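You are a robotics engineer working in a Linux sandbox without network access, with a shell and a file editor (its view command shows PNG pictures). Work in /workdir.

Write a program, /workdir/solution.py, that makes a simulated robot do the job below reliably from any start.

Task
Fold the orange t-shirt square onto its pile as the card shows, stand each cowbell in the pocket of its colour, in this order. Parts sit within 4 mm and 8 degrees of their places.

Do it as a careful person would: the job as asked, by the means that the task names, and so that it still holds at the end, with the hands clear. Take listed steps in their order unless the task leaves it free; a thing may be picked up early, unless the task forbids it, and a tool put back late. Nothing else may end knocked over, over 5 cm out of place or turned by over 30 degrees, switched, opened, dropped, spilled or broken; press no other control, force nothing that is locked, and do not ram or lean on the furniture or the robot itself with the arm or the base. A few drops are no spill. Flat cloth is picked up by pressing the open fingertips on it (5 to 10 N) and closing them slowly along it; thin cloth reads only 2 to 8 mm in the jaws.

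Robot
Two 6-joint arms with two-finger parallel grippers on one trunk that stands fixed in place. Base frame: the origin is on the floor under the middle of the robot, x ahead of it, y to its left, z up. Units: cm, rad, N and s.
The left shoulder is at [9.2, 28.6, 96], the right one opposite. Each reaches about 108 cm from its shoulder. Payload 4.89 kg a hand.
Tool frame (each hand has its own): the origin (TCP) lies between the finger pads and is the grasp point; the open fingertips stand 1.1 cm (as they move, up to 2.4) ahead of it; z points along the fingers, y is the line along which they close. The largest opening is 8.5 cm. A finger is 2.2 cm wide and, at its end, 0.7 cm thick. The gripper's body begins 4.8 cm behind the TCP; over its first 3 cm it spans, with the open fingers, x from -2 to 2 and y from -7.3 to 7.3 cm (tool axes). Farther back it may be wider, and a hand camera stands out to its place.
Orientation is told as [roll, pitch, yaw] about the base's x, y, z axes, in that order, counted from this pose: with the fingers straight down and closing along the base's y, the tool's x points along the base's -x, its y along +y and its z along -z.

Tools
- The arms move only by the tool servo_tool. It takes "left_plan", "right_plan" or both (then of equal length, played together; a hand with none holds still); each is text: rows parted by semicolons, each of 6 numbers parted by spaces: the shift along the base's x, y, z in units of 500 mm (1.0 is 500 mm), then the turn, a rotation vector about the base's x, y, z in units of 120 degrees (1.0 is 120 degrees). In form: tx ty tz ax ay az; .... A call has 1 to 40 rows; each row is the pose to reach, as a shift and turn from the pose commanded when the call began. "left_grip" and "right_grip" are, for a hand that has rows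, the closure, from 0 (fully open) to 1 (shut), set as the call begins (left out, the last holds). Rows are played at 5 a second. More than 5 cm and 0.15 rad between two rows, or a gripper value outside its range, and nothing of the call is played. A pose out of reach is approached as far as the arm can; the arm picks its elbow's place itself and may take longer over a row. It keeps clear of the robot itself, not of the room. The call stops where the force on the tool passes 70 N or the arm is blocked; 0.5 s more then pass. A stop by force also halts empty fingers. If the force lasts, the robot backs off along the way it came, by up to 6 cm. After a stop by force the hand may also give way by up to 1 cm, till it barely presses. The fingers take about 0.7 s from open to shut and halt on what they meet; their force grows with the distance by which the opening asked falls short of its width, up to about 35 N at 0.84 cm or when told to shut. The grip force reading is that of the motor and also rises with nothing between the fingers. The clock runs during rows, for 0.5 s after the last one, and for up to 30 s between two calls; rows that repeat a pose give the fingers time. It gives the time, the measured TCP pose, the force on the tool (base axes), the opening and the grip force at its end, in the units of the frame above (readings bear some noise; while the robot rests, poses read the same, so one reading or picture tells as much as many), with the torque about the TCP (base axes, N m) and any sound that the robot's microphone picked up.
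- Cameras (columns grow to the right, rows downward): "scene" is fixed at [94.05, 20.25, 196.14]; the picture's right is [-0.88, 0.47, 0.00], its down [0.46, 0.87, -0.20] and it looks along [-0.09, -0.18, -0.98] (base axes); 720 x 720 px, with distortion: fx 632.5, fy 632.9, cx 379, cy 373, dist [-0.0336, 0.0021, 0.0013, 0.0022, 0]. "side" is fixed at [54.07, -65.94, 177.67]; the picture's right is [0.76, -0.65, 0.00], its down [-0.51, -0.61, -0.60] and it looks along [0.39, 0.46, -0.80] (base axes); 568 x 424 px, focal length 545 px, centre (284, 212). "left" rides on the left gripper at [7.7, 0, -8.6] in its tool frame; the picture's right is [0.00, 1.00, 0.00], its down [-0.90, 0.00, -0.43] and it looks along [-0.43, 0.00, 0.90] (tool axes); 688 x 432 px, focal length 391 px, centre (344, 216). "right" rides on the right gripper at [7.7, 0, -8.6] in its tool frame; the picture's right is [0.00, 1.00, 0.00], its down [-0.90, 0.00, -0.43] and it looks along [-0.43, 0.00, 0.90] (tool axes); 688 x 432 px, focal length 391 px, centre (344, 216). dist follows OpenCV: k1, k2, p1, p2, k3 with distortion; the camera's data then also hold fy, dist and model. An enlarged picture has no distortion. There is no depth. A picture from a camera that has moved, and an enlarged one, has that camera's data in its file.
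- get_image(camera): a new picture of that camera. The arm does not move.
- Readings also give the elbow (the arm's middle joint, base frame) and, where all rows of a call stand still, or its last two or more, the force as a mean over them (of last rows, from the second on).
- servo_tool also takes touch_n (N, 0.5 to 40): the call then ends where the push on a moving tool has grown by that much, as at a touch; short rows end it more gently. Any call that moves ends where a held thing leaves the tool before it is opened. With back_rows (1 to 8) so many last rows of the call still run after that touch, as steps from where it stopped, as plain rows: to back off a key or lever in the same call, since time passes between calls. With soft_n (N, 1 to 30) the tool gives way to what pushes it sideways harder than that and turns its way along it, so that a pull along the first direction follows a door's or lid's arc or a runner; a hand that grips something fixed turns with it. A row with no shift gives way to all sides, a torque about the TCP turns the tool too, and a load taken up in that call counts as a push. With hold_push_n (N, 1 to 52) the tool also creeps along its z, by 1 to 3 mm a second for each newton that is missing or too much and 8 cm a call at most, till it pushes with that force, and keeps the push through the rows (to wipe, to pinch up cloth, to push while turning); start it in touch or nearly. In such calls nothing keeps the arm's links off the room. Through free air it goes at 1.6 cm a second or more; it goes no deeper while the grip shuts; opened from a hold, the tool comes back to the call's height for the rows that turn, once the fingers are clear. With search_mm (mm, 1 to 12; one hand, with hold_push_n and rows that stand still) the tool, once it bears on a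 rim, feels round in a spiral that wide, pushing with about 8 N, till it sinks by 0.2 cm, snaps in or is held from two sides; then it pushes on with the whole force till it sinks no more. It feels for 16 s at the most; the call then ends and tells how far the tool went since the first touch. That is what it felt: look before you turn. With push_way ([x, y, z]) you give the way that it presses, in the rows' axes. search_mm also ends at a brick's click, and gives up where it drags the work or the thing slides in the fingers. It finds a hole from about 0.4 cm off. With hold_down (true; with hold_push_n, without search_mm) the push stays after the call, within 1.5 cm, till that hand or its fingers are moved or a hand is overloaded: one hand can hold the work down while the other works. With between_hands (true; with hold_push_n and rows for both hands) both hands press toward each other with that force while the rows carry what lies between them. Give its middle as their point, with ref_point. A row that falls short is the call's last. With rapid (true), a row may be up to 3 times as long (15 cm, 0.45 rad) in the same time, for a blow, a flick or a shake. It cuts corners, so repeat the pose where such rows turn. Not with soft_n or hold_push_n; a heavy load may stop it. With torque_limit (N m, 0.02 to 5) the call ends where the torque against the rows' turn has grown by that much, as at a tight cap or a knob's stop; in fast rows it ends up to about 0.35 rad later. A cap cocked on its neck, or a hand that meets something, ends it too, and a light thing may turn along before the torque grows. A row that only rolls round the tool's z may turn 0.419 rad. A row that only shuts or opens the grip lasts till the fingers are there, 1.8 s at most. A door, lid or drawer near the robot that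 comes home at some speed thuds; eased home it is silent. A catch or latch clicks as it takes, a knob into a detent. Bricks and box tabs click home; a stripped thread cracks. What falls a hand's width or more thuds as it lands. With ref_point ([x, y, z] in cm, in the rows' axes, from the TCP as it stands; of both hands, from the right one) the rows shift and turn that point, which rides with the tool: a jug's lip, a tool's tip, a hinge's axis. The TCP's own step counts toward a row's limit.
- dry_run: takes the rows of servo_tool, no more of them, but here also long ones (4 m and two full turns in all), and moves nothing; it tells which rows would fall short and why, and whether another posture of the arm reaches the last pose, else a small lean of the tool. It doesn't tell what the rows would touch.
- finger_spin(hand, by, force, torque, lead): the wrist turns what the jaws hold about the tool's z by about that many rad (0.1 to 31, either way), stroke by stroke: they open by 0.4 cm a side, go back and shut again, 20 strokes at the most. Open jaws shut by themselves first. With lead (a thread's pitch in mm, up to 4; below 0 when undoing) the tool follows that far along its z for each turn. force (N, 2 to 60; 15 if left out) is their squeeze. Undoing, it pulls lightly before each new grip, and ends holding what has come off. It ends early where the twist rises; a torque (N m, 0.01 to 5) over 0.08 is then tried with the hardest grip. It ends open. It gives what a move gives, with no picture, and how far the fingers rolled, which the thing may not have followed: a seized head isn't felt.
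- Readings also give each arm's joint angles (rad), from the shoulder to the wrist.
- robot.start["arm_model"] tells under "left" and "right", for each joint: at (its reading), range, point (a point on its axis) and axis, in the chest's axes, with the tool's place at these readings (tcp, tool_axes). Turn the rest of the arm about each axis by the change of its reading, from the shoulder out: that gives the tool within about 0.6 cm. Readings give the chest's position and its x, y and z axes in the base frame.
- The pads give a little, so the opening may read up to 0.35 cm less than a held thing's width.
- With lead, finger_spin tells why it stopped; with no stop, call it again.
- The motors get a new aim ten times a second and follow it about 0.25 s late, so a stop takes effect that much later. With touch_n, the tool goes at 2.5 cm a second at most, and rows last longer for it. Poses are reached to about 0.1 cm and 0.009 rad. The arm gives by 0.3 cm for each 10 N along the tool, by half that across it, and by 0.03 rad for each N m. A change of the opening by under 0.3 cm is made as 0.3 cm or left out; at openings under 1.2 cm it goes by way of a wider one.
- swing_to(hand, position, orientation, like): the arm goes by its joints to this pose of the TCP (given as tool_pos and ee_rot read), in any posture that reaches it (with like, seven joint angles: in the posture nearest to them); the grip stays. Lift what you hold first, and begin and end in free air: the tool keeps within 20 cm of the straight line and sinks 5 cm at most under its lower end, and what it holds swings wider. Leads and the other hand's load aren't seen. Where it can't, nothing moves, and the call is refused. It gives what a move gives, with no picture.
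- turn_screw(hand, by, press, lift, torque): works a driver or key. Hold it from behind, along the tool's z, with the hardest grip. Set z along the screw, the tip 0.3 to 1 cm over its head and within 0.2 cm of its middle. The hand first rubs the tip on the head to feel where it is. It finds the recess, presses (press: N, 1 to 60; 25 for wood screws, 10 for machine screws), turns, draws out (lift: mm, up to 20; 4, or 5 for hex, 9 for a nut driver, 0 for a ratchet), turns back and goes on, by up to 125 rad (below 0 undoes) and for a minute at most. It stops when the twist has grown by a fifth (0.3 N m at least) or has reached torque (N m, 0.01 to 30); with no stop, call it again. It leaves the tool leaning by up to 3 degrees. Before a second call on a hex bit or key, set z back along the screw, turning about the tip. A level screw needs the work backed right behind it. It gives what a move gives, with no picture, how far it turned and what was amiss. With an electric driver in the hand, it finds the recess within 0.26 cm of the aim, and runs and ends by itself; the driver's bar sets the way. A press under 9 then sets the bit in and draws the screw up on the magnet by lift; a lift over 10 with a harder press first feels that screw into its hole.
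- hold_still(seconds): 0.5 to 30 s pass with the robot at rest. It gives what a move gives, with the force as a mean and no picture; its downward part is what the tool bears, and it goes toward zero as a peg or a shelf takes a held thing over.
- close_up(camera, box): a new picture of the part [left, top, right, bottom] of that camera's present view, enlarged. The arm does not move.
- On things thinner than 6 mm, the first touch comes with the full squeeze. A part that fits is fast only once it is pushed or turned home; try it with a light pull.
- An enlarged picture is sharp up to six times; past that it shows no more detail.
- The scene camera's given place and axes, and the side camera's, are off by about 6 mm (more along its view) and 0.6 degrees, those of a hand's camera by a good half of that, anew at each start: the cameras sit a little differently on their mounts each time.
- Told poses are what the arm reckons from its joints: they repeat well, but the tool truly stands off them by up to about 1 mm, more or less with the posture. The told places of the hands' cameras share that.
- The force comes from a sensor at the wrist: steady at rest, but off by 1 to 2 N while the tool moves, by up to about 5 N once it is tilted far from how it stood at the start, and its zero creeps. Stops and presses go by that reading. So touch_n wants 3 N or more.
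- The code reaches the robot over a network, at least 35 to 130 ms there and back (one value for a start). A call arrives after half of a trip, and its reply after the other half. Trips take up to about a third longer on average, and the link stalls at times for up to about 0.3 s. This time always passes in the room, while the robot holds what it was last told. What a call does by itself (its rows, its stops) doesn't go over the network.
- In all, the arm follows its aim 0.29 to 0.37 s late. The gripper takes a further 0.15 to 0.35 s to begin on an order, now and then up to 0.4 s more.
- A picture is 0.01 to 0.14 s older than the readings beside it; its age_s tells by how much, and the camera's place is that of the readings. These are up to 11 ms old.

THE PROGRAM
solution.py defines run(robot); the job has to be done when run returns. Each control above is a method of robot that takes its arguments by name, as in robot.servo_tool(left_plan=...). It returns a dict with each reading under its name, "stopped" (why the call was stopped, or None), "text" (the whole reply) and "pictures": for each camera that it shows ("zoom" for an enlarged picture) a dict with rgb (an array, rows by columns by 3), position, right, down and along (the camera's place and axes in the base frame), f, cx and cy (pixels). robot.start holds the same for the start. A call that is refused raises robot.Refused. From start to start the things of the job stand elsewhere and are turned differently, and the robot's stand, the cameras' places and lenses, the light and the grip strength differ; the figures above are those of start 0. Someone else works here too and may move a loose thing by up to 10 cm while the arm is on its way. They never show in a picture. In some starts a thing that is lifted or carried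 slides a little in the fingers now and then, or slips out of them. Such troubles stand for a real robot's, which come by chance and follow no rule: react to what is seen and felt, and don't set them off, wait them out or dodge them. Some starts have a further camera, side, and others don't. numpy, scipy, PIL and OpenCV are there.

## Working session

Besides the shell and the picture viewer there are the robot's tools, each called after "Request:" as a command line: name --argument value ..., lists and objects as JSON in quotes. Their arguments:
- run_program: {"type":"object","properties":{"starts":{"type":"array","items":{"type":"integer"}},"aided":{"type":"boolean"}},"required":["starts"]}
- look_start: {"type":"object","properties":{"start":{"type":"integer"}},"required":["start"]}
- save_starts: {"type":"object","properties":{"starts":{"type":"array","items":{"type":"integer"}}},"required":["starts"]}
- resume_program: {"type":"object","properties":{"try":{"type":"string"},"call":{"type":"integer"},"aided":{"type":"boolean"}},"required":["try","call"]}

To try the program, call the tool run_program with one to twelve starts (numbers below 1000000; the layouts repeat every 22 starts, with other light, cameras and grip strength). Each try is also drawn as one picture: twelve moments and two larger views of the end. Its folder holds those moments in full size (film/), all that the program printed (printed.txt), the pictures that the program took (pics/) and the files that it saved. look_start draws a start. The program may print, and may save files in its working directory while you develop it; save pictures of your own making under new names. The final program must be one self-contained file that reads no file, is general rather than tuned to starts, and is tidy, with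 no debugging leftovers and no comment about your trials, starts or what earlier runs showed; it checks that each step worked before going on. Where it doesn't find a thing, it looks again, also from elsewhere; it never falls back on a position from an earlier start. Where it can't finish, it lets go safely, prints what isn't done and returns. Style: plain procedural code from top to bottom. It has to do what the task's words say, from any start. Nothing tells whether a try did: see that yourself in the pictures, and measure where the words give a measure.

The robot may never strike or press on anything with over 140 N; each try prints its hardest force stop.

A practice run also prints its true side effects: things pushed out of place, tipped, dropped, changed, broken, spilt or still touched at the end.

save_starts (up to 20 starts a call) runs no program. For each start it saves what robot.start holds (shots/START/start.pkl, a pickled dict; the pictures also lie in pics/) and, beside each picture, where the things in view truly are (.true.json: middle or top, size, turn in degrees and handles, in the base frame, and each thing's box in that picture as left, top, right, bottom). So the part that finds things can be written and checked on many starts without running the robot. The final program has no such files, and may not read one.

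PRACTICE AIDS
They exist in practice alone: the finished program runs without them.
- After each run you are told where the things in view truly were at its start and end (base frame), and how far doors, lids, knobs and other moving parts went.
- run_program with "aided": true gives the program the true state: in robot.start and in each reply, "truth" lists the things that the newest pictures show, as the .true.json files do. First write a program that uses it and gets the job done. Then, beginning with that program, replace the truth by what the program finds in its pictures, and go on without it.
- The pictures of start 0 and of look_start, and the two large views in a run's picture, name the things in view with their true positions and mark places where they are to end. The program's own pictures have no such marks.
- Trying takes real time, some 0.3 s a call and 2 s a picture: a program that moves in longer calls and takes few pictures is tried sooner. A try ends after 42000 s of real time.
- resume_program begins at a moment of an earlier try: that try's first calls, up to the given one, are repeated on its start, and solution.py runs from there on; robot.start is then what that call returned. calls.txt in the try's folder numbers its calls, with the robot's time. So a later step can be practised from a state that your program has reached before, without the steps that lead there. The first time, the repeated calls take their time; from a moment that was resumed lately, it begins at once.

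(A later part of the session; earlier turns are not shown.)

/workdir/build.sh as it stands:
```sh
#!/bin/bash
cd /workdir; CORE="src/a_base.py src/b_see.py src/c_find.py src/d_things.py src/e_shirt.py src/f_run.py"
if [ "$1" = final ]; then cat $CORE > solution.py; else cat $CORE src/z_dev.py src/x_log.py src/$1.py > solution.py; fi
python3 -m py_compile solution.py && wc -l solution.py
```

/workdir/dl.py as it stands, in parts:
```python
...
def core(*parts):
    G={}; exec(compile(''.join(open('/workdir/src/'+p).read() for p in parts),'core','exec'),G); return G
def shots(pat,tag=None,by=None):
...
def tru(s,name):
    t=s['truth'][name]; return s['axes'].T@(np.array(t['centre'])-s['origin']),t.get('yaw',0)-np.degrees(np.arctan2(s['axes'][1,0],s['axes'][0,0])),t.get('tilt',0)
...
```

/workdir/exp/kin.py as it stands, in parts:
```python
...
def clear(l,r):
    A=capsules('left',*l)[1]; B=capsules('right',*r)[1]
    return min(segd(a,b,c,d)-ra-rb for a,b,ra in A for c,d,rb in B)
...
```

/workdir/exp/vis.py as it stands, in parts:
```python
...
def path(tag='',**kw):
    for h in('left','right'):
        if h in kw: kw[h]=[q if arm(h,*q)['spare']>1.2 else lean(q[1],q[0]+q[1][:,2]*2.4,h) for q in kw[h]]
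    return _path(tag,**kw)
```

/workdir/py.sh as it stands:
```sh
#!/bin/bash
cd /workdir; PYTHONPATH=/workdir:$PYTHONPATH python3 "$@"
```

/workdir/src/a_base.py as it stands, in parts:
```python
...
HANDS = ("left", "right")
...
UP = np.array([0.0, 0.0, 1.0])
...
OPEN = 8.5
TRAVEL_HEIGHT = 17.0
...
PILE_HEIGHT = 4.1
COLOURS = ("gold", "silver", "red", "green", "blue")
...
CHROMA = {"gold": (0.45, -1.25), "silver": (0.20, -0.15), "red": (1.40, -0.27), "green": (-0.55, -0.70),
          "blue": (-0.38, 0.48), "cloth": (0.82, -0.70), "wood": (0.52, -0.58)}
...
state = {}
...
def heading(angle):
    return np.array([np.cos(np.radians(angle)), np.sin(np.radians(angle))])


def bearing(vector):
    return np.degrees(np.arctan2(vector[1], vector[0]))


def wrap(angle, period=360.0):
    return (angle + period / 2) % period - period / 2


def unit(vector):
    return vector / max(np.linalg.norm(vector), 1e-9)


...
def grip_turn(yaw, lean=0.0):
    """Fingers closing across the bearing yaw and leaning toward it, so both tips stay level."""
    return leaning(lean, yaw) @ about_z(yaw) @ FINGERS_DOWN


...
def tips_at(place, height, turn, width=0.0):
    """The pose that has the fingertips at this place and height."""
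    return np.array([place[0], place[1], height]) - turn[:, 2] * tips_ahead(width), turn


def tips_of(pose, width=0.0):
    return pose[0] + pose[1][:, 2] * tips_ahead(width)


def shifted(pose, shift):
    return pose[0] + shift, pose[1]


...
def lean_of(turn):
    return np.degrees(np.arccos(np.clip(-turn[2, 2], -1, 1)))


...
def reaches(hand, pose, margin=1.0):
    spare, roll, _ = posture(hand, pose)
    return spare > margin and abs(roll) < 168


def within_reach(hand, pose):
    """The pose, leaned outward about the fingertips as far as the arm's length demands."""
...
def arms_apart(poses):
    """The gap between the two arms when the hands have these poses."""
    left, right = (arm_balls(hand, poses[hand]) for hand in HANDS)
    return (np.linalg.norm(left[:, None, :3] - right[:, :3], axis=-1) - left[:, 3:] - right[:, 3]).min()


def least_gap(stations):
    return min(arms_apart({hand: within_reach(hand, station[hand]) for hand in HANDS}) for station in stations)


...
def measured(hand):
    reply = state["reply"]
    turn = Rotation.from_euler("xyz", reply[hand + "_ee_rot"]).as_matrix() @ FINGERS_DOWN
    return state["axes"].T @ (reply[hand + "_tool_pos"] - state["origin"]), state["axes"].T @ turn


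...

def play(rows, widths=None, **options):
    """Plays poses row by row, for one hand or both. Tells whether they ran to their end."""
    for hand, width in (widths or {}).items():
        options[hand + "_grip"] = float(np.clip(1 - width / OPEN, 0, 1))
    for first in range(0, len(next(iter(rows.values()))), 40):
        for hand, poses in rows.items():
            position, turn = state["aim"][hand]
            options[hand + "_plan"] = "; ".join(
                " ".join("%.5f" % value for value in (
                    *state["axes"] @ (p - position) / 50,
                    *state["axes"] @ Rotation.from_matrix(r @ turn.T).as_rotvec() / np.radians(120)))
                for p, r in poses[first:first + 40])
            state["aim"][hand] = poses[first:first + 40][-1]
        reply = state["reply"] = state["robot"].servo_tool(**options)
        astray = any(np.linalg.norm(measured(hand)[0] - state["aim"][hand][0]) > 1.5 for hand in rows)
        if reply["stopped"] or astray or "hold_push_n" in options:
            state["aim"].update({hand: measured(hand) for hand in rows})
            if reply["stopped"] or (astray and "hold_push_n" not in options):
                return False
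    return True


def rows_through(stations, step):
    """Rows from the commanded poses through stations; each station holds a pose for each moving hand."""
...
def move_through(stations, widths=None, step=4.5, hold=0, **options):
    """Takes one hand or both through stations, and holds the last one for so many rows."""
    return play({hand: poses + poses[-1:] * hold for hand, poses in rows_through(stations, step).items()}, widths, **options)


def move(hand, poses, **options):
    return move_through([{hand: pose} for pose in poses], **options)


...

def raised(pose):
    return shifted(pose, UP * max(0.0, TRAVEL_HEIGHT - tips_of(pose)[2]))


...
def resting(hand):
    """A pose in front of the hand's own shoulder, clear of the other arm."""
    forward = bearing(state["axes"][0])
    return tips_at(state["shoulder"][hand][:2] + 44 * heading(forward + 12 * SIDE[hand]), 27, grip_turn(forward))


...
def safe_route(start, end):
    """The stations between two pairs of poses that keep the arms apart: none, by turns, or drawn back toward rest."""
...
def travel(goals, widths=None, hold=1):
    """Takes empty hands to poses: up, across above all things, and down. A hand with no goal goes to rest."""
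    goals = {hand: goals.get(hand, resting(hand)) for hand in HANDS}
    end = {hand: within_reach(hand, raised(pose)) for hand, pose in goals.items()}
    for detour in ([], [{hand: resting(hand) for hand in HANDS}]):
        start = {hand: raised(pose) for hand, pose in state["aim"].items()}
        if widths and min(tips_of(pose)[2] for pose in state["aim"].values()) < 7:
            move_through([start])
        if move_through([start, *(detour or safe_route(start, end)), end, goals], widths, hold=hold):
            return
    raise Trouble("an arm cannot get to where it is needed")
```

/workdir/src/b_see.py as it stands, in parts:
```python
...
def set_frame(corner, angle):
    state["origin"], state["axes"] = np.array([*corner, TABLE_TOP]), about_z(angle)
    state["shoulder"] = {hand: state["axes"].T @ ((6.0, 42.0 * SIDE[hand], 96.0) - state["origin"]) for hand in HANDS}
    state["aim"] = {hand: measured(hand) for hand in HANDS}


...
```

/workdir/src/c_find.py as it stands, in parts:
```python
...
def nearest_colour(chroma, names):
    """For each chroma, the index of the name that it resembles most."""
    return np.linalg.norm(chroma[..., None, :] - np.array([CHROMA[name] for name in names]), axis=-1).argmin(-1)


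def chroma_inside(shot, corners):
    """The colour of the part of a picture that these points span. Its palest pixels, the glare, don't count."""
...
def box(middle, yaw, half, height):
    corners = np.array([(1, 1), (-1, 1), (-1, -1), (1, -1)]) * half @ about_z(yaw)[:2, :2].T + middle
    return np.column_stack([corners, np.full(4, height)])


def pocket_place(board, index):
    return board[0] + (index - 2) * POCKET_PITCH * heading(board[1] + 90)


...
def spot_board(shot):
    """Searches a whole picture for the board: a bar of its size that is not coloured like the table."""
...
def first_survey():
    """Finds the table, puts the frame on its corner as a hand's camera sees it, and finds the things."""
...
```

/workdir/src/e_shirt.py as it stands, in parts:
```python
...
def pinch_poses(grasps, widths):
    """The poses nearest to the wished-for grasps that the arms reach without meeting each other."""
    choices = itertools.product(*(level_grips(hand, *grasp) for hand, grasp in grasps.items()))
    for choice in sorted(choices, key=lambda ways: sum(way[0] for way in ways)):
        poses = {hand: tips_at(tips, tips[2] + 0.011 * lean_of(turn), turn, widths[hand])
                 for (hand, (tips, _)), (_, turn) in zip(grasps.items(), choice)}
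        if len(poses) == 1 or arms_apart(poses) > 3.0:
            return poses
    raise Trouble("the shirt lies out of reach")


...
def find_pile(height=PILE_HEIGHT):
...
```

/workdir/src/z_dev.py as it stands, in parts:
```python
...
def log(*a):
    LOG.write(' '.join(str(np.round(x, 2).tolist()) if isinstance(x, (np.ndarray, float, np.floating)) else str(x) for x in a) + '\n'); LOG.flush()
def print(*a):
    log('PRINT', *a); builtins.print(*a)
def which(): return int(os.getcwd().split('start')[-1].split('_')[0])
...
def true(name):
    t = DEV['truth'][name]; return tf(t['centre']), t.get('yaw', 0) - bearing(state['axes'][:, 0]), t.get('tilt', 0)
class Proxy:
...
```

```bash
cd /workdir && mkdir -p old/src_016 && cp src/* old/src_016/ && python3 - <<'E'
import re
def sub(path, old, new, n=1):
    s=open(path).read(); assert s.count(old)>=1, (path, old); open(path,'w').write(s.replace(old,new) if n==0 else s.replace(old,new,n))
# ---- travel: resync, lower second approach
sub('src/a_base.py','''    end = {hand: within_reach(hand, raised(pose)) for hand, pose in goals.items()}
    for detour in ([], [{hand: resting(hand) for hand in HANDS}]):
        start = {hand: raised(pose) for hand, pose in state["aim"].items()}
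        if widths and min(tips_of(pose)[2] for pose in state["aim"].values()) < 7:
            move_through([start])
        if move_through([start, *(detour or safe_route(start, end)), end, goals], widths, hold=hold):
            return
''','''    for detour, height in (([], TRAVEL_HEIGHT), ([{hand: resting(hand) for hand in HANDS}], TRAVEL_HEIGHT - 6)):
        start = {hand: raised(pose) for hand, pose in state["aim"].items()}
        end = {hand: within_reach(hand, raised(pose, height)) for hand, pose in goals.items()}
        if widths and min(tips_of(pose)[2] for pose in state["aim"].values()) < 7:
            move_through([start])
        if move_through([start, *(detour or safe_route(start, end)), end, goals], widths, hold=hold):
            # A stop or a push leaves the robot's own aim a little off the one kept here; in free air the reading tells it.
            for hand in HANDS:
                if np.linalg.norm(measured(hand)[0] - state["aim"][hand][0]) > 0.25:
                    state["aim"][hand] = measured(hand)
            return
''')
sub('src/a_base.py','''def raised(pose):
    return shifted(pose, UP * max(0.0, TRAVEL_HEIGHT - tips_of(pose)[2]))''','''def raised(pose, height=TRAVEL_HEIGHT):
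    return shifted(pose, UP * max(0.0, height - tips_of(pose)[2]))''')
sub('src/a_base.py','''def play(rows''','''def tension():
    """How hard what both hands hold pulls them toward each other."""
    apart = state["axes"] @ unit(state["aim"]["left"][0] - state["aim"]["right"][0])
    return np.subtract(state["reply"]["right_contact_force"], state["reply"]["left_contact_force"]) @ apart / 2


def play(rows''')
sub('src/e_shirt.py','''        if len(poses) == 1 or arms_apart(poses) > 3.0:''','''        if least_gap([poses, {hand: raised(pose, 11) for hand, pose in poses.items()}]) > 3.1:''')
E
cat > src/x_pile.py <<'E'

def drag(shift, press, step, wait):
    middle = state["pile"][0]; goal = middle + shift
    outward = bearing(middle + goal - 2 * state["shoulder"]["right"][:2])
    places = [place - 2 * heading(outward) for place in (middle, goal)]
    turn = next((t for t in [grip_turn(outward, lean) for lean in range(0, 52, 3)] if all(reaches("right", tips_at(place, 4, t, OPEN)) for place in places)), None)
    travel({"right": tips_at(places[0], 7, turn, OPEN)}, {"right": OPEN})
    move("right", [tips_at(places[0], PILE_HEIGHT - 1, turn, OPEN)], step=0.5, touch_n=7)
    here = state["aim"]["right"]
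    if wait < 0:
        play({"right": [here] * -wait}, hold_push_n=press, push_way=[0, 0, -1]); here = state["aim"]["right"]; wait = 2
    play({"right": [here] * wait + rows_through([{"right": shifted(here, (*shift, 0))}], step)["right"]}, hold_push_n=press, push_way=[0, 0, -1])
    move("right", [shifted(state["aim"]["right"], UP * 8)], step=2)
    state["pile"] = goal, *state["pile"][1:]
    a = [true(n) for n in ('pile0', 'pile1')]; find_pile(); b = [true(n) for n in ('pile0', 'pile1')]
    log('DRAG', press, step, wait, 'lean', round(lean_of(turn)), np.array(shift), 'moved', *[(y[0] - x[0])[:2] for x, y in zip(a, b)], 'turned', *[wrap(y[1] - x[1], 180) for x, y in zip(a, b)])
def run(robot):
    robot = Proxy(robot); state.clear(); state.update(robot=robot, reply=robot.start, tint={}, mount={}, bells={}, seated=set())
    press, step, wait = [(10, 1.5, 6), (15, 1.5, 6), (22, 1.5, 6), (30, 1.5, 6), (15, 0.7, 6), (22, 0.7, 6), (22, 2.5, 6), (15, 1.5, -6), (22, 1.5, -6), (22, 1.5, 3), (15, 1.5, 10), (22, 1.5, 6)][VAR.index(which())]
    try:
        first_survey(); find_pile()
        d = np.array([0., -11.]) if state['pile'][0][1] > -96 and abs(bearing(state['axes'][0])) < 20 else np.array([-3., 4.])
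        drag(d, press, step, wait); drag(-d, press, step, wait)
        if d[1] > 0: drag(np.array([0., -8.]), press, step, wait)
    except Exception: log(traceback.format_exc())
VAR = [1607, 1612, 1613, 1614, 1616, 1617, 1624, 1625, 1626, 1627, 1611, 1619]
E
./build.sh x_pile
```

```text
1805 solution.py
```

Request:
run_program --starts '[1607,1612,1613,1614,1616,1617,1624,1625,1626,1627,1611,1619]' --aided true

```text
start 1607: the program ran to its end; ended at 35 s after 18 calls; force stops 0; side effects: none; picture: runs/017_start1607/film.png
truly, at the start (base frame, cm): orange t-shirt middle [76.8, -19.7, 77.5], its own corners (two of the hem, then the upper outer ends) [[72.2, -20.4, 74.3], [76.3, -20.9, 74.1], [81.6, -26.7, 74.1], [74.4, -9.5, 74.1]], the middle of its top edge [82.1, -18.0, 74.7], 20% lying open; prize board middle [69.3, 16.9, 75.2], turned 0.0 degrees; gold cowbell middle [61.1, 23.3, 76.9], turned -48.0 degrees; silver cowbell middle [67.9, 35.4, 76.9], turned -117.0 degrees; red cowbell middle [84.9, 13.6, 76.9], turned 25.0 degrees; green cowbell middle [59.8, 11.1, 76.9], turned 170.0 degrees; blue cowbell middle [61.1, -0.1, 76.9], turned -68.0 degrees
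truly, at the end (base frame, cm): orange t-shirt middle [76.8, -19.7, 77.5], its own corners (two of the hem, then the upper outer ends) [[72.2, -20.4, 74.3], [76.3, -20.9, 74.1], [81.6, -26.7, 74.1], [74.4, -9.5, 74.1]], the middle of its top edge [82.1, -18.0, 74.7], 20% lying open; prize board middle [69.3, 16.9, 75.2], turned 0.0 degrees; gold cowbell middle [61.1, 23.3, 76.9], turned -48.0 degrees; silver cowbell middle [67.9, 35.4, 76.9], turned -117.0 degrees; red cowbell middle [84.9, 13.6, 76.9], turned 25.0 degrees; green cowbell middle [59.8, 11.1, 76.9], turned 170.0 degrees; blue cowbell middle [61.1, -0.1, 76.9], turned -68.0 degrees; folded orange t-shirt middle [69.8, -52.1, 77.1], turned -95.0 degrees; folded orange t-shirt middle [70.8, -52.3, 75.0], turned -98.0 degrees; folding card middle [98.1, -49.2, 87.3], turned -96.0 degrees

start 1612: the program ran to its end; ended at 36 s after 18 calls; force stops 0; side effects: none; picture: runs/017_start1612/film.png
truly, at the start (base frame, cm): orange t-shirt middle [69.0, -11.6, 77.5], its own corners (two of the hem, then the upper outer ends) [[64.8, -13.5, 74.3], [68.9, -12.8, 74.1], [75.6, -17.0, 74.1], [63.9, -2.4, 74.1]], the middle of its top edge [73.6, -8.5, 74.7], 21% lying open; prize board middle [87.3, 26.4, 75.2], turned 162.0 degrees; gold cowbell middle [58.2, 27.5, 76.9], turned -72.0 degrees; silver cowbell middle [73.4, 45.1, 76.9], turned 92.0 degrees; red cowbell middle [75.2, 13.2, 76.9], turned -113.0 degrees; green cowbell middle [67.2, 35.0, 76.9], turned -163.0 degrees; blue cowbell middle [63.1, 15.7, 76.9], turned -52.0 degrees
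truly, at the end (base frame, cm): orange t-shirt middle [69.0, -11.6, 77.5], its own corners (two of the hem, then the upper outer ends) [[64.8, -13.5, 74.3], [68.9, -12.8, 74.1], [75.6, -17.0, 74.1], [63.9, -2.4, 74.1]], the middle of its top edge [73.6, -8.5, 74.7], 21% lying open; prize board middle [87.3, 26.4, 75.2], turned 162.0 degrees; gold cowbell middle [58.2, 27.5, 76.9], turned -72.0 degrees; silver cowbell middle [73.4, 45.1, 76.9], turned 92.0 degrees; red cowbell middle [75.2, 13.2, 76.9], turned -113.0 degrees; green cowbell middle [67.2, 35.0, 76.9], turned -163.0 degrees; blue cowbell middle [63.1, 15.7, 76.9], turned -52.0 degrees; folded orange t-shirt middle [69.9, -44.4, 77.1], turned -75.0 degrees; folded orange t-shirt middle [70.9, -43.1, 75.0], turned -78.0 degrees; folding card middle [99.1, -43.6, 87.3], turned -83.0 degrees

start 1613: the program ran to its end; ended at 38 s after 20 calls; force stops 0; side effects: none; picture: runs/017_start1613/film.png
truly, at the start (base frame, cm): orange t-shirt middle [74.1, -12.5, 77.5], its own corners (two of the hem, then the upper outer ends) [[69.7, -13.7, 74.3], [73.8, -13.8, 74.1], [79.7, -19.0, 74.1], [70.7, -2.6, 74.1]], the middle of its top edge [79.2, -10.3, 74.6], 21% lying open; prize board middle [70.2, 25.1, 75.2], turned -1.0 degrees; gold cowbell middle [92.6, 25.6, 76.9], turned 35.0 degrees; silver cowbell middle [83.5, 22.9, 76.9], turned -51.0 degrees; red cowbell middle [78.3, 9.7, 76.9], turned 32.0 degrees; green cowbell middle [61.3, 38.2, 76.9], turned -125.0 degrees; blue cowbell middle [66.1, -1.4, 76.9], turned -119.0 degrees
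truly, at the end (base frame, cm): orange t-shirt middle [74.1, -12.5, 77.5], its own corners (two of the hem, then the upper outer ends) [[69.7, -13.7, 74.3], [73.8, -13.8, 74.1], [79.7, -19.0, 74.1], [70.7, -2.6, 74.1]], the middle of its top edge [79.2, -10.3, 74.6], 21% lying open; prize board middle [70.2, 25.1, 75.2], turned -1.0 degrees; gold cowbell middle [92.6, 25.6, 76.9], turned 35.0 degrees; silver cowbell middle [83.5, 22.9, 76.9], turned -51.0 degrees; red cowbell middle [78.3, 9.7, 76.9], turned 32.0 degrees; green cowbell middle [61.3, 38.2, 76.9], turned -125.0 degrees; blue cowbell middle [66.1, -1.4, 76.9], turned -119.0 degrees; folded orange t-shirt middle [75.7, -47.5, 77.1], turned -112.0 degrees; folded orange t-shirt middle [76.6, -47.1, 75.0], turned -114.0 degrees; folding card middle [112.4, -43.4, 87.3], turned -92.0 degrees

start 1614: the program ran to its end; ended at 36 s after 20 calls; force stops 0; side effects: none; picture: runs/017_start1614/film.png
truly, at the start (base frame, cm): orange t-shirt middle [64.6, -19.6, 77.5], its own corners (two of the hem, then the upper outer ends) [[60.1, -20.9, 74.3], [64.3, -20.9, 74.1], [70.2, -26.0, 74.1], [61.0, -9.8, 74.1]], the middle of its top edge [69.6, -17.4, 74.6], 21% lying open; prize board middle [83.6, 5.0, 75.2], turned 177.0 degrees; gold cowbell middle [63.2, 13.1, 76.9], turned 7.0 degrees; silver cowbell middle [66.1, 29.5, 76.9], turned -151.0 degrees; red cowbell middle [66.7, 6.0, 76.9], turned -137.0 degrees; green cowbell middle [59.1, 25.0, 76.9], turned 136.0 degrees; blue cowbell middle [65.5, 35.7, 76.9], turned 121.0 degrees; folded orange t-shirt middle [71.9, -50.5, 77.1], turned -119.0 degrees; folded orange t-shirt middle [72.8, -50.1, 75.0], turned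 -122.0 degrees
truly, at the end (base frame, cm): orange t-shirt middle [64.6, -19.6, 77.5], its own corners (two of the hem, then the upper outer ends) [[60.1, -20.9, 74.3], [64.3, -20.9, 74.1], [70.2, -26.0, 74.1], [61.0, -9.8, 74.1]], the middle of its top edge [69.6, -17.4, 74.6], 21% lying open; prize board middle [83.6, 5.0, 75.2], turned 177.0 degrees; gold cowbell middle [63.2, 13.1, 76.9], turned 7.0 degrees; silver cowbell middle [66.1, 29.5, 76.9], turned -151.0 degrees; red cowbell middle [66.7, 6.0, 76.9], turned -137.0 degrees; green cowbell middle [59.1, 25.0, 76.9], turned 136.0 degrees; blue cowbell middle [65.5, 35.7, 76.9], turned 121.0 degrees; folded orange t-shirt middle [72.0, -50.5, 77.1], turned -119.0 degrees; folded orange t-shirt middle [72.9, -50.2, 75.0], turned -121.0 degrees; folding card middle [104.0, -50.1, 87.3], turned -95.0 degrees

start 1616: the program ran to its end; ended at 3 s after 2 calls; force stops 0; side effects: none; picture: runs/017_start1616/film.png
truly, at the start (base frame, cm): orange t-shirt middle [75.8, -35.7, 77.5], its own corners (two of the hem, then the upper outer ends) [[71.4, -34.6, 74.3], [75.0, -36.6, 74.1], [77.6, -44.0, 74.1], [77.6, -25.4, 74.1]], the middle of its top edge [81.3, -36.2, 74.7], 21% lying open; prize board middle [85.7, -7.4, 75.2], turned -155.0 degrees; gold cowbell middle [59.0, -8.0, 76.9], turned 173.0 degrees; silver cowbell middle [69.8, 1.6, 76.9], turned 20.0 degrees; red cowbell middle [67.4, -9.2, 76.9], turned -58.0 degrees; green cowbell middle [65.9, 13.8, 76.9], turned -91.0 degrees; blue cowbell middle [57.4, 23.1, 76.9], turned -133.0 degrees; folded orange t-shirt middle [70.9, -59.8, 77.1], turned -111.0 degrees
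truly, at the end (base frame, cm): orange t-shirt middle [75.8, -35.7, 77.5], its own corners (two of the hem, then the upper outer ends) [[71.4, -34.6, 74.3], [75.0, -36.6, 74.1], [77.6, -44.0, 74.1], [77.6, -25.4, 74.1]], the middle of its top edge [81.3, -36.2, 74.7], 21% lying open; prize board middle [85.7, -7.4, 75.2], turned -155.0 degrees; gold cowbell middle [59.0, -8.0, 76.9], turned 173.0 degrees; silver cowbell middle [69.8, 1.6, 76.9], turned 20.0 degrees; red cowbell middle [67.4, -9.2, 76.9], turned -58.0 degrees; green cowbell middle [65.9, 13.8, 76.9], turned -91.0 degrees; blue cowbell middle [57.4, 23.1, 76.9], turned -133.0 degrees; folded orange t-shirt middle [70.9, -59.8, 77.1], turned -111.0 degrees; folded orange t-shirt middle [71.9, -59.5, 75.0], turned -113.0 degrees

start 1617: the program ran to its end; ended at 47 s after 24 calls; force stops 0; side effects: prize pile was pushed out of place; picture: runs/017_start1617/film.png
truly, at the start (base frame, cm): orange t-shirt middle [74.0, -27.4, 77.5], its own corners (two of the hem, then the upper outer ends) [[69.6, -26.1, 74.3], [73.1, -28.3, 74.1], [75.4, -35.8, 74.1], [76.2, -17.2, 74.1]], the middle of its top edge [79.5, -28.1, 74.6], 20% lying open; prize board middle [71.0, 12.0, 75.2], turned -73.0 degrees; gold cowbell middle [63.2, 29.5, 76.9], turned 68.0 degrees; silver cowbell middle [70.1, 27.2, 76.9], turned -133.0 degrees; red cowbell middle [61.3, -4.4, 76.9], turned 77.0 degrees; green cowbell middle [56.5, 25.9, 76.9], turned 53.0 degrees; blue cowbell middle [55.5, -5.0, 76.9], turned -75.0 degrees
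truly, at the end (base frame, cm): orange t-shirt middle [74.0, -27.4, 77.5], its own corners (two of the hem, then the upper outer ends) [[69.6, -26.1, 74.3], [73.1, -28.3, 74.1], [75.4, -35.8, 74.1], [76.2, -17.2, 74.1]], the middle of its top edge [79.5, -28.1, 74.6], 20% lying open; prize board middle [71.0, 12.0, 75.2], turned -73.0 degrees; gold cowbell middle [63.2, 29.5, 76.9], turned 68.0 degrees; silver cowbell middle [70.1, 27.2, 76.9], turned -133.0 degrees; red cowbell middle [61.3, -4.4, 76.9], turned 77.0 degrees; green cowbell middle [56.5, 25.9, 76.9], turned 53.0 degrees; blue cowbell middle [55.5, -5.0, 76.9], turned -75.0 degrees; folded orange t-shirt middle [69.2, -71.0, 77.1], turned -98.0 degrees; folded orange t-shirt middle [70.2, -71.4, 75.0], turned -101.0 degrees; folding card middle [97.5, -60.0, 87.3], turned -89.0 degrees

start 1624: the program ran to its end; ended at 33 s after 18 calls; force stops 0; side effects: none; picture: runs/017_start1624/film.png
truly, at the start (base frame, cm): orange t-shirt middle [79.4, -34.3, 77.5], its own corners (two of the hem, then the upper outer ends) [[75.3, -36.5, 74.3], [79.4, -35.7, 74.1], [86.3, -39.4, 74.1], [73.9, -25.5, 74.1]], the middle of its top edge [83.9, -31.1, 74.7], 20% lying open; prize board middle [91.6, 15.1, 75.2], turned 157.0 degrees; gold cowbell middle [78.0, 26.4, 76.9], turned 43.0 degrees; silver cowbell middle [70.0, 27.3, 76.9], turned -1.0 degrees; red cowbell middle [77.8, -8.1, 76.9], turned -170.0 degrees; green cowbell middle [76.0, 2.3, 76.9], turned -67.0 degrees; blue cowbell middle [64.5, 14.4, 76.9], turned 78.0 degrees
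truly, at the end (base frame, cm): orange t-shirt middle [79.4, -34.3, 77.5], its own corners (two of the hem, then the upper outer ends) [[75.3, -36.5, 74.3], [79.4, -35.7, 74.1], [86.3, -39.4, 74.1], [73.9, -25.5, 74.1]], the middle of its top edge [83.9, -31.1, 74.7], 20% lying open; prize board middle [91.6, 15.1, 75.2], turned 157.0 degrees; gold cowbell middle [78.0, 26.4, 76.9], turned 43.0 degrees; silver cowbell middle [70.0, 27.3, 76.9], turned -1.0 degrees; red cowbell middle [77.8, -8.1, 76.9], turned -170.0 degrees; green cowbell middle [76.0, 2.3, 76.9], turned -67.0 degrees; blue cowbell middle [64.5, 14.4, 76.9], turned 78.0 degrees; folded orange t-shirt middle [75.4, -59.1, 77.1], turned -87.0 degrees; folded orange t-shirt middle [76.6, -58.5, 75.0], turned -89.0 degrees; folding card middle [104.0, -66.1, 87.3], turned -84.0 degrees

start 1625: the program ran to its end; ended at 50 s after 27 calls; force stops 0; side effects: prize pile was pushed out of place; picture: runs/017_start1625/film.png
truly, at the start (base frame, cm): orange t-shirt middle [82.9, -23.1, 77.5], its own corners (two of the hem, then the upper outer ends) [[78.3, -23.5, 74.3], [82.4, -24.3, 74.1], [87.2, -30.5, 74.1], [81.3, -12.8, 74.1]], the middle of its top edge [88.3, -21.9, 74.6], 21% lying open; prize board middle [84.9, 6.6, 75.2], turned 177.0 degrees; gold cowbell middle [91.7, 27.7, 76.9], turned 117.0 degrees; silver cowbell middle [74.0, 26.4, 76.9], turned 100.0 degrees; red cowbell middle [72.8, -3.2, 76.9], turned -115.0 degrees; green cowbell middle [75.7, 17.9, 76.9], turned 102.0 degrees; blue cowbell middle [71.4, 3.6, 76.9], turned 55.0 degrees
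truly, at the end (base frame, cm): orange t-shirt middle [82.9, -23.1, 77.5], its own corners (two of the hem, then the upper outer ends) [[78.3, -23.5, 74.3], [82.4, -24.3, 74.1], [87.2, -30.5, 74.1], [81.3, -12.8, 74.1]], the middle of its top edge [88.3, -21.9, 74.6], 21% lying open; prize board middle [84.9, 6.6, 75.2], turned 177.0 degrees; gold cowbell middle [91.7, 27.7, 76.9], turned 117.0 degrees; silver cowbell middle [74.0, 26.4, 76.9], turned 100.0 degrees; red cowbell middle [72.8, -3.2, 76.9], turned -115.0 degrees; green cowbell middle [75.7, 17.9, 76.9], turned 102.0 degrees; blue cowbell middle [71.4, 3.6, 76.9], turned 55.0 degrees; folded orange t-shirt middle [92.5, -72.1, 77.1], turned -61.0 degrees; folded orange t-shirt middle [93.1, -71.6, 75.0], turned -63.0 degrees; folding card middle [122.2, -65.5, 87.3], turned -95.0 degrees

start 1626: the program ran to its end; ended at 38 s after 20 calls; force stops 0; side effects: none; picture: runs/017_start1626/film.png
truly, at the start (base frame, cm): orange t-shirt middle [82.1, -24.1, 77.5], its own corners (two of the hem, then the upper outer ends) [[77.5, -23.3, 74.3], [81.3, -25.1, 74.1], [84.5, -32.2, 74.1], [83.0, -13.6, 74.1]], the middle of its top edge [87.6, -24.1, 74.6], 21% lying open; prize board middle [78.8, 17.3, 75.2], turned 1.0 degrees; gold cowbell middle [67.8, 18.3, 76.9], turned -176.0 degrees; silver cowbell middle [81.0, -7.8, 76.9], turned 159.0 degrees; red cowbell middle [91.0, 23.7, 76.9], turned 80.0 degrees; green cowbell middle [69.4, 30.0, 76.9], turned -70.0 degrees; blue cowbell middle [71.2, -0.1, 76.9], turned -5.0 degrees
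truly, at the end (base frame, cm): orange t-shirt middle [82.1, -24.1, 77.5], its own corners (two of the hem, then the upper outer ends) [[77.5, -23.3, 74.3], [81.3, -25.1, 74.1], [84.5, -32.2, 74.1], [83.0, -13.6, 74.1]], the middle of its top edge [87.6, -24.1, 74.6], 21% lying open; prize board middle [78.8, 17.3, 75.2], turned 1.0 degrees; gold cowbell middle [67.8, 18.3, 76.9], turned -176.0 degrees; silver cowbell middle [81.0, -7.8, 76.9], turned 159.0 degrees; red cowbell middle [91.0, 23.7, 76.9], turned 80.0 degrees; green cowbell middle [69.4, 30.0, 76.9], turned -70.0 degrees; blue cowbell middle [71.2, -0.1, 76.9], turned -5.0 degrees; folded orange t-shirt middle [83.0, -50.9, 77.1], turned -93.0 degrees; folded orange t-shirt middle [84.0, -50.9, 75.0], turned -96.0 degrees; folding card middle [116.7, -58.9, 87.3], turned -86.0 degrees

start 1627: the program ran to its end; ended at 46 s after 24 calls; force stops 0; side effects: prize pile was pushed out of place; picture: runs/017_start1627/film.png
truly, at the start (base frame, cm): orange t-shirt middle [71.3, -34.1, 77.5], its own corners (two of the hem, then the upper outer ends) [[66.8, -34.9, 74.3], [70.9, -35.3, 74.1], [76.3, -41.0, 74.1], [68.7, -24.0, 74.1]], the middle of its top edge [76.5, -32.3, 74.7], 21% lying open; prize board middle [79.8, 5.7, 75.2], turned -33.0 degrees; gold cowbell middle [62.9, -12.7, 76.9], turned -156.0 degrees; silver cowbell middle [73.4, 28.3, 76.9], turned 145.0 degrees; red cowbell middle [62.1, 16.6, 76.9], turned 28.0 degrees; green cowbell middle [64.7, 8.2, 76.9], turned -169.0 degrees; blue cowbell middle [75.7, 22.7, 76.9], turned 89.0 degrees
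truly, at the end (base frame, cm): orange t-shirt middle [71.3, -34.1, 77.5], its own corners (two of the hem, then the upper outer ends) [[66.8, -34.9, 74.3], [70.9, -35.3, 74.1], [76.3, -41.0, 74.1], [68.7, -24.0, 74.1]], the middle of its top edge [76.5, -32.3, 74.7], 21% lying open; prize board middle [79.8, 5.7, 75.2], turned -33.0 degrees; gold cowbell middle [62.9, -12.7, 76.9], turned -156.0 degrees; silver cowbell middle [73.4, 28.3, 76.9], turned 145.0 degrees; red cowbell middle [62.1, 16.6, 76.9], turned 28.0 degrees; green cowbell middle [64.7, 8.2, 76.9], turned -169.0 degrees; blue cowbell middle [75.7, 22.7, 76.9], turned 89.0 degrees; folded orange t-shirt middle [73.0, -73.7, 77.1], turned -93.0 degrees; folded orange t-shirt middle [74.0, -73.7, 75.0], turned -95.0 degrees; folding card middle [100.5, -57.2, 87.3], turned -93.0 degrees

start 1611: the program ran to its end; ended at 49 s after 24 calls; force stops 0; side effects: prize pile was pushed out of place; picture: runs/017_start1611/film.png
truly, at the start (base frame, cm): orange t-shirt middle [74.5, -2.8, 77.5], its own corners (two of the hem, then the upper outer ends) [[69.9, -3.0, 74.3], [73.9, -4.0, 74.1], [78.4, -10.4, 74.1], [73.4, 7.6, 74.1]], the middle of its top edge [79.9, -1.9, 74.7], 21% lying open; prize board middle [63.3, 40.1, 75.2], turned 1.0 degrees; gold cowbell middle [55.4, 44.8, 76.9], turned 109.0 degrees; silver cowbell middle [75.2, 27.4, 76.9], turned 22.0 degrees; red cowbell middle [69.7, 12.4, 76.9], turned -128.0 degrees; green cowbell middle [56.0, 36.6, 76.9], turned 35.0 degrees; blue cowbell middle [82.1, 30.9, 76.9], turned -131.0 degrees
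truly, at the end (base frame, cm): orange t-shirt middle [74.5, -2.8, 77.5], its own corners (two of the hem, then the upper outer ends) [[69.9, -3.0, 74.3], [73.9, -4.0, 74.1], [78.4, -10.4, 74.1], [73.4, 7.6, 74.1]], the middle of its top edge [79.9, -1.9, 74.7], 21% lying open; prize board middle [63.3, 40.1, 75.2], turned 1.0 degrees; gold cowbell middle [55.4, 44.8, 76.9], turned 109.0 degrees; silver cowbell middle [75.2, 27.4, 76.9], turned 22.0 degrees; red cowbell middle [69.7, 12.4, 76.9], turned -128.0 degrees; green cowbell middle [56.0, 36.6, 76.9], turned 35.0 degrees; blue cowbell middle [82.1, 30.9, 76.9], turned -131.0 degrees; folded orange t-shirt middle [67.9, -45.3, 77.1], turned -81.0 degrees; folded orange t-shirt middle [69.0, -44.2, 75.0], turned -83.0 degrees; folding card middle [103.8, -34.5, 87.3], turned -86.0 degrees

start 1619: the program ran to its end; ended at 54 s after 28 calls; force stops 0; side effects: prize pile was pushed out of place; picture: runs/017_start1619/film.png
truly, at the start (base frame, cm): orange t-shirt middle [87.7, -16.1, 77.5], its own corners (two of the hem, then the upper outer ends) [[84.4, -19.3, 74.3], [88.0, -17.4, 74.1], [95.7, -19.2, 74.1], [80.0, -9.0, 74.1]], the middle of its top edge [91.2, -11.8, 74.7], 21% lying open; prize board middle [48.7, 16.9, 75.2], turned 140.0 degrees; gold cowbell middle [65.8, -3.4, 76.9], turned -101.0 degrees; silver cowbell middle [37.3, 20.0, 76.9], turned 57.0 degrees; red cowbell middle [62.8, 16.5, 76.9], turned -99.0 degrees; green cowbell middle [46.7, 0.4, 76.9], turned 129.0 degrees; blue cowbell middle [73.6, -1.2, 76.9], turned -50.0 degrees
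truly, at the end (base frame, cm): orange t-shirt middle [87.6, -16.1, 77.4], its own corners (two of the hem, then the upper outer ends) [[84.3, -19.3, 74.3], [88.0, -17.4, 74.1], [95.0, -18.7, 74.1], [80.0, -9.0, 74.1]], the middle of its top edge [91.1, -11.8, 74.7], 20% lying open; prize board middle [48.7, 16.9, 75.2], turned 140.0 degrees; gold cowbell middle [65.8, -3.4, 76.9], turned -101.0 degrees; silver cowbell middle [37.3, 20.0, 76.9], turned 57.0 degrees; red cowbell middle [62.8, 16.5, 76.9], turned -99.0 degrees; green cowbell middle [46.7, 0.4, 76.9], turned 129.0 degrees; blue cowbell middle [73.6, -1.2, 76.9], turned -50.0 degrees; folded orange t-shirt middle [109.8, -37.2, 77.1], turned -24.0 degrees; folded orange t-shirt middle [109.8, -36.0, 75.0], turned -26.0 degrees; folding card middle [125.4, -11.1, 87.3], turned -42.0 degrees
```

```bash
cd /workdir; for d in runs/017_*; do echo "$d"; grep -E 'DRAG|Error|Trouble' $d/log.txt | cut -c1-170; grep -E '^[0-9]+ drag ' $d/log.txt | sed -n '2p' | cut -c1-150; done
```

```text
runs/017_start1607
DRAG 10 1.5 6 lean 0 [0.0, -11.0] moved [0.0, 0.0] [0.0, 0.0] turned 0.0 0.0
DRAG 10 1.5 6 lean 0 [-0.0, 11.0] moved [0.0, 0.0] [0.0, 0.0] turned 0.0 0.0
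009 drag t=19.6 real=107   | r [14.4, -101.1, 3.5] F[-0.5, 5.3, 9.4] w8.55 g1
runs/017_start1611
DRAG 15 1.5 10 lean 0 [-3.0, 4.0] moved [0.0, 0.0] [0.0, 0.0] turned 0.0 0.0
DRAG 15 1.5 10 lean 0 [3.0, -4.0] moved [0.0, 0.0] [0.0, 0.0] turned 0.0 0.0
DRAG 15 1.5 10 lean 0 [0.0, -8.0] moved [0.0, 0.0] [0.0, 0.0] turned 0.0 0.0
009 drag t=20.1 real=142   | r [10.1, -92.6, 3.4] F[4.3, -6.5, 13.0] w8.65 g4
runs/017_start1612
DRAG 15 1.5 6 lean 0 [0.0, -11.0] moved [0.0, 0.0] [0.0, 0.0] turned 0.0 0.0
DRAG 15 1.5 6 lean 0 [-0.0, 11.0] moved [0.0, 0.0] [0.0, 0.0] turned 0.0 0.0
009 drag t=20.2 real=150   | r [15.3, -103.9, 3.4] F[1.3, 8.3, 15.5] w8.64 g2
runs/017_start1613
DRAG 22 1.5 6 lean 0 [0.0, -11.0] moved [0.0, 0.0] [0.0, 0.0] turned 0.0 0.0
DRAG 22 1.5 6 lean 0 [-0.0, 11.0] moved [0.0, 0.0] [0.0, 0.0] turned 0.0 0.0
009 drag t=20.1 real=140   | r [16.5, -101.5, 3.3] F[-0.1, 10.4, 21.5] w8.65 g5
runs/017_start1614
DRAG 30 1.5 6 lean 0 [0.0, -11.0] moved [0.0, 0.0] [0.0, 0.0] turned 0.0 0.0
DRAG 30 1.5 6 lean 0 [-0.0, 11.0] moved [0.0, 0.0] [0.0, 0.0] turned 0.0 0.0
009 drag t=19.7 real=102   | r [17.1, -98.9, 3.3] F[0.2, 13.4, 29.2] w8.67 g4
runs/017_start1616
    raise Trouble("the board with the pockets cannot be found")
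<run_path>.Trouble: the board with the pockets cannot be found
runs/017_start1617
DRAG 22 0.7 6 lean 0 [-3.0, 4.0] moved [0.0, 0.0] [0.0, 0.0] turned 0.0 0.0
DRAG 22 0.7 6 lean 0 [3.0, -4.0] moved [0.0, 0.0] [0.0, 0.0] turned 0.0 0.0
DRAG 22 0.7 6 lean 0 [0.0, -8.0] moved [0.0, 0.0] [0.0, 0.0] turned 0.0 0.0
009 drag t=19.6 real=104   | r [10.2, -97.9, 3.4] F[7.0, -8.4, 20.8] w8.64 g1
runs/017_start1619
DRAG 22 1.5 6 lean 12 [-3.0, 4.0] moved [0.0, 0.0] [0.0, 0.0] turned 0.0 0.0
DRAG 22 1.5 6 lean 0 [3.0, -4.0] moved [0.0, 0.0] [0.0, 0.0] turned 0.0 0.0
DRAG 22 1.5 6 lean 27 [0.0, -8.0] moved [0.0, 0.0] [0.0, 0.0] turned 0.0 0.0
009 drag t=20.8 real=239   | r [17.9, -86.4, 3.6] F[11.3, -0.3, 20.7] w8.61 g1
runs/017_start1624
DRAG 22 2.5 6 lean 0 [0.0, -11.0] moved [0.0, 0.0] [0.0, 0.0] turned 0.0 0.0
DRAG 22 2.5 6 lean 0 [-0.0, 11.0] moved [0.0, 0.0] [0.0, 0.0] turned 0.0 0.0
009 drag t=18.7 real=100   | r [15.7, -102.9, 3.3] F[-0.4, 10.3, 21.6] w8.64 g4
runs/017_start1625
DRAG 15 1.5 2 lean 0 [-3.0, 4.0] moved [0.0, 0.0] [0.0, 0.0] turned 0.0 0.0
DRAG 15 1.5 2 lean 0 [3.0, -4.0] moved [0.0, 0.0] [0.0, 0.0] turned 0.0 0.0
DRAG 15 1.5 2 lean 0 [0.0, -8.0] moved [0.0, 0.0] [0.0, 0.0] turned 0.0 0.0
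009 drag t=18.8 real=127   | r [23.6, -97.5, 3.5] F[-3.5, 1.2, 14.5] w8.57 g0
runs/017_start1626
DRAG 22 1.5 2 lean 0 [0.0, -11.0] moved [0.0, 0.0] [0.0, 0.0] turned 0.0 0.0
DRAG 22 1.5 2 lean 0 [-0.0, 11.0] moved [0.0, 0.0] [0.0, 0.0] turned 0.0 0.0
009 drag t=18.1 real=101   | r [18.3, -89.1, 3.4] F[-6.2, 0.7, 22.5] w8.58 g1
runs/017_start1627
DRAG 22 1.5 3 lean 0 [-3.0, 4.0] moved [0.0, 0.0] [0.0, 0.0] turned 0.0 0.0
DRAG 22 1.5 3 lean 0 [3.0, -4.0] moved [0.0, 0.0] [0.0, 0.0] turned 0.0 0.0
DRAG 22 1.5 3 lean 0 [0.0, -8.0] moved [0.0, 0.0] [0.0, 0.0] turned 0.0 0.0
009 drag t=18.9 real=112   | r [10.5, -95.9, 3.4] F[7.4, -8.7, 19.1] w8.60 g2
```

```bash
cd /workdir && cat > tmp/drag.py <<'E'
from dl import *
import re
for d in sorted(glob.glob('/workdir/runs/017_*')):
    S=[s for s in shots(os.path.basename(d)) if 'find_pile' in s['by']]
    L=[l.split(' moved')[0] for l in open(d+'/log.txt') if l.startswith('DRAG')]
    P=[[tru(s,n) for n in('pile0','pile1')] for s in S]
    print(os.path.basename(d))
    for l,a,b in zip(L,P,P[1:]):
        print('  ',l,'bottom',np.round((b[0][0]-a[0][0])[:2],1),'top',np.round((b[1][0]-a[1][0])[:2],1),'turn',[round(y[1]-x[1]) for x,y in zip(a,b)])
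E
./py.sh tmp/drag.py; cat runs/017_start1616/log.txt | cut -c1-200 | head -20; ls runs/017_start1616/pics
```

```text
017_start1607
   DRAG 10 1.5 6 lean 0 [0.0, -11.0] bottom [  0.1 -10.8] top [  0.1 -10.8] turn [0, 0]
   DRAG 10 1.5 6 lean 0 [-0.0, 11.0] bottom [ 0.  10.7] top [ 0.  10.7] turn [0, 0]
017_start1611
   DRAG 15 1.5 10 lean 0 [-3.0, 4.0] bottom [-2.9  3.7] top [-2.9  3.7] turn [0, 0]
   DRAG 15 1.5 10 lean 0 [3.0, -4.0] bottom [ 2.9 -3.8] top [ 2.9 -3.8] turn [0, 0]
   DRAG 15 1.5 10 lean 0 [0.0, -8.0] bottom [ 0.1 -7.6] top [ 0.1 -7.6] turn [1, 0]
017_start1612
   DRAG 15 1.5 6 lean 0 [0.0, -11.0] bottom [  0.1 -10.6] top [  0.  -10.6] turn [0, 0]
   DRAG 15 1.5 6 lean 0 [-0.0, 11.0] bottom [ 0.  10.7] top [ 0.  10.6] turn [0, 0]
017_start1613
   DRAG 22 1.5 6 lean 0 [0.0, -11.0] bottom [ -0.  -10.6] top [  0.1 -10.6] turn [0, 0]
   DRAG 22 1.5 6 lean 0 [-0.0, 11.0] bottom [ 0.  10.5] top [ 0.  10.5] turn [0, 0]
017_start1614
   DRAG 30 1.5 6 lean 0 [0.0, -11.0] bottom [  0.1 -10.6] top [  0.1 -10.5] turn [1, 0]
   DRAG 30 1.5 6 lean 0 [-0.0, 11.0] bottom [ 0.  10.5] top [ 0.  10.5] turn [0, 0]
017_start1616
017_start1617
   DRAG 22 0.7 6 lean 0 [-3.0, 4.0] bottom [-2.9  3.6] top [-2.9  3.7] turn [0, 1]
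   DRAG 22 0.7 6 lean 0 [3.0, -4.0] bottom [ 3.1 -3.7] top [ 3.1 -3.8] turn [0, 0]
   DRAG 22 0.7 6 lean 0 [0.0, -8.0] bottom [ 0.1 -7.6] top [ 0.1 -7.5] turn [0, 0]
017_start1619
   DRAG 22 1.5 6 lean 12 [-3.0, 4.0] bottom [-2.9  3.9] top [-2.9  3.9] turn [0, 0]
   DRAG 22 1.5 6 lean 0 [3.0, -4.0] bottom [0. 0.] top [0. 0.] turn [0, 0]
   DRAG 22 1.5 6 lean 27 [0.0, -8.0] bottom [ 3.7 -2.9] top [ 3.7 -2.8] turn [1, 1]
017_start1624
   DRAG 22 2.5 6 lean 0 [0.0, -11.0] bottom [  0.2 -10.6] top [  0.1 -10.6] turn [1, 0]
   DRAG 22 2.5 6 lean 0 [-0.0, 11.0] bottom [-0.1 10.6] top [-0.1 10.6] turn [0, 0]
017_start1625
   DRAG 15 1.5 2 lean 0 [-3.0, 4.0] bottom [-2.9  3.9] top [-2.9  3.9] turn [0, 0]
   DRAG 15 1.5 2 lean 0 [3.0, -4.0] bottom [ 2.9 -3.9] top [ 2.9 -3.9] turn [0, 0]
   DRAG 15 1.5 2 lean 0 [0.0, -8.0] bottom [-0.  -7.9] top [-0.  -7.9] turn [1, 0]
017_start1626
   DRAG 22 1.5 2 lean 0 [0.0, -11.0] bottom [  0.1 -10.5] top [  0.1 -10.5] turn [1, 0]
   DRAG 22 1.5 2 lean 0 [-0.0, 11.0] bottom [ 0.  10.5] top [ 0.  10.5] turn [-1, 0]
017_start1627
   DRAG 22 1.5 3 lean 0 [-3.0, 4.0] bottom [-2.9  3.9] top [-2.9  3.9] turn [0, 0]
   DRAG 22 1.5 3 lean 0 [3.0, -4.0] bottom [ 3.  -3.9] top [ 3.  -3.9] turn [0, 0]
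   DRAG 22 1.5 3 lean 0 [0.0, -8.0] bottom [ 0.1 -7.5] top [ 0.1 -7.5] turn [1, 0]
001 travel<look<first_survey t=3.0 real=14   | l [9.4, -24.1, 42.1] F[-0.7, 0.2, 0.0] w8.53 g0 | r [-2.4, -79.6, 28.3] F[-0.3, 0.4, 0.5] w8.53 g0
Traceback (most recent call last):
  File "solution.py", line 1800, in run
    first_survey(); find_pile()
    ~~~~~~~~~~~~^^
  File "solution.py", line 826, in first_survey
    survey(dict(shot, position=shot["position"] - (*shift, 0)))
    ~~~~~~^^^^^^^^^^^^^^^^^^^^^^^^^^^^^^^^^^^^^^^^^^^^^^^^^^^^^
  File "solution.py", line 1738, in wrapped
    r = f(*a, **k)
  File "solution.py", line 789, in survey
    raise Trouble("the board with the pockets cannot be found")
<run_path>.Trouble: the board with the pockets cannot be found

000_left.json
000_left.png
000_right.json
000_right.png
000_scene.json
000_scene.png
000_side.json
000_side.png
002_left.json
002_left.png
```

```bash
cd /workdir && cat > tmp/pc.py <<'E'
from dl import *
G=core('a_base.py','b_see.py','c_find.py'); g=type('g',(),G); st=G['state']
for s in shots('01[5-7]_*'):
    if s['by']!='look<first_survey' or 'prize board' not in s['truth']: continue
    st.clear(); st.update(origin=s['origin'],axes=s['axes'],reply=s['reply'],tint=dict(s['tint']),mount=dict(s['mount'])); g.set_frame(s['origin'][:2],g.bearing(s['axes'][:,0]))
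    sh=s['shot']; b=g.spot_board(sh)
    if b is None: print(s['start'],'no board'); continue
    ch=np.array([g.chroma_inside(sh,g.box(g.pocket_place(b,i),b[1],(1.5,1.0),2.1)) for i in range(5)])
    names=[g.COLOURS[i] for i in g.nearest_colour(ch,g.COLOURS)]
    d=np.linalg.norm(ch-np.array([g.CHROMA[n] for n in names]),axis=1)
    if len(set(names))<5 or d.max()>.45 or s['start']%5==0: print(s['start'],names,np.round(ch,2).tolist(),np.round(b[0]-tru(s,'prize board')[0][:2],2))
E
./py.sh tmp/pc.py
```

```text
1320 ['gold', 'silver', 'red', 'green', 'blue'] [[0.4, -0.85], [0.19, -0.12], [1.18, -0.26], [-0.48, -0.66], [-0.32, 0.46]] [-0.27  0.01]
1343 ['gold', 'silver', 'red', 'green', 'blue'] [[0.36, -0.78], [0.18, -0.12], [1.11, -0.25], [-0.45, -0.63], [-0.3, 0.47]] [-0.12  0.36]
1390 ['gold', 'silver', 'red', 'green', 'blue'] [[0.43, -0.89], [0.21, -0.13], [1.23, -0.26], [-0.48, -0.69], [-0.31, 0.49]] [-0.1  -0.13]
1436 ['gold', 'silver', 'red', 'green', 'blue'] [[0.36, -0.74], [0.18, -0.11], [0.96, -0.19], [-0.27, -0.5], [-0.12, 0.34]] [-0.45  0.  ]
1460 ['gold', 'silver', 'red', 'green', 'blue'] [[0.43, -0.91], [0.2, -0.13], [1.19, -0.25], [-0.4, -0.63], [-0.23, 0.42]] [-0.25  0.04]
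1575 ['gold', 'silver', 'red', 'green', 'blue'] [[0.39, -0.84], [0.19, -0.11], [1.18, -0.23], [-0.46, -0.61], [-0.25, 0.4]] [ 0.02 -0.16]
1585 ['gold', 'silver', 'red', 'green', 'blue'] [[0.41, -0.87], [0.2, -0.13], [1.19, -0.27], [-0.46, -0.67], [-0.29, 0.48]] [0.25 0.08]
1591 ['gold', 'silver', 'red', 'green', 'blue'] [[0.36, -0.77], [0.18, -0.12], [1.14, -0.27], [-0.5, -0.69], [-0.34, 0.48]] [-0.35  0.11]
1612 ['gold', 'silver', 'red', 'green', 'blue'] [[0.39, -0.77], [0.2, -0.12], [1.01, -0.19], [-0.29, -0.51], [-0.11, 0.35]] [-0.1  -0.03]
1616 ['green', 'red', 'silver', 'gold', 'silver'] [[-0.43, -0.61], [1.17, -0.25], [0.2, -0.12], [0.4, -0.88], [0.01, -0.01]] [-2.6   5.07]
1617 ['blue', 'green', 'red', 'silver', 'gold'] [[-0.12, 0.35], [-0.33, -0.56], [1.1, -0.24], [0.19, -0.13], [0.39, -0.8]] [ 0.42 -0.12]
1625 ['gold', 'silver', 'red', 'green', 'blue'] [[0.43, -1.03], [0.21, -0.13], [1.21, -0.28], [-0.37, -0.61], [-0.17, 0.38]] [-0.36  0.03]
1626 ['gold', 'silver', 'red', 'green', 'blue'] [[0.33, -0.79], [0.18, -0.12], [1.1, -0.23], [-0.41, -0.59], [-0.27, 0.44]] [-0.35 -0.17]
```

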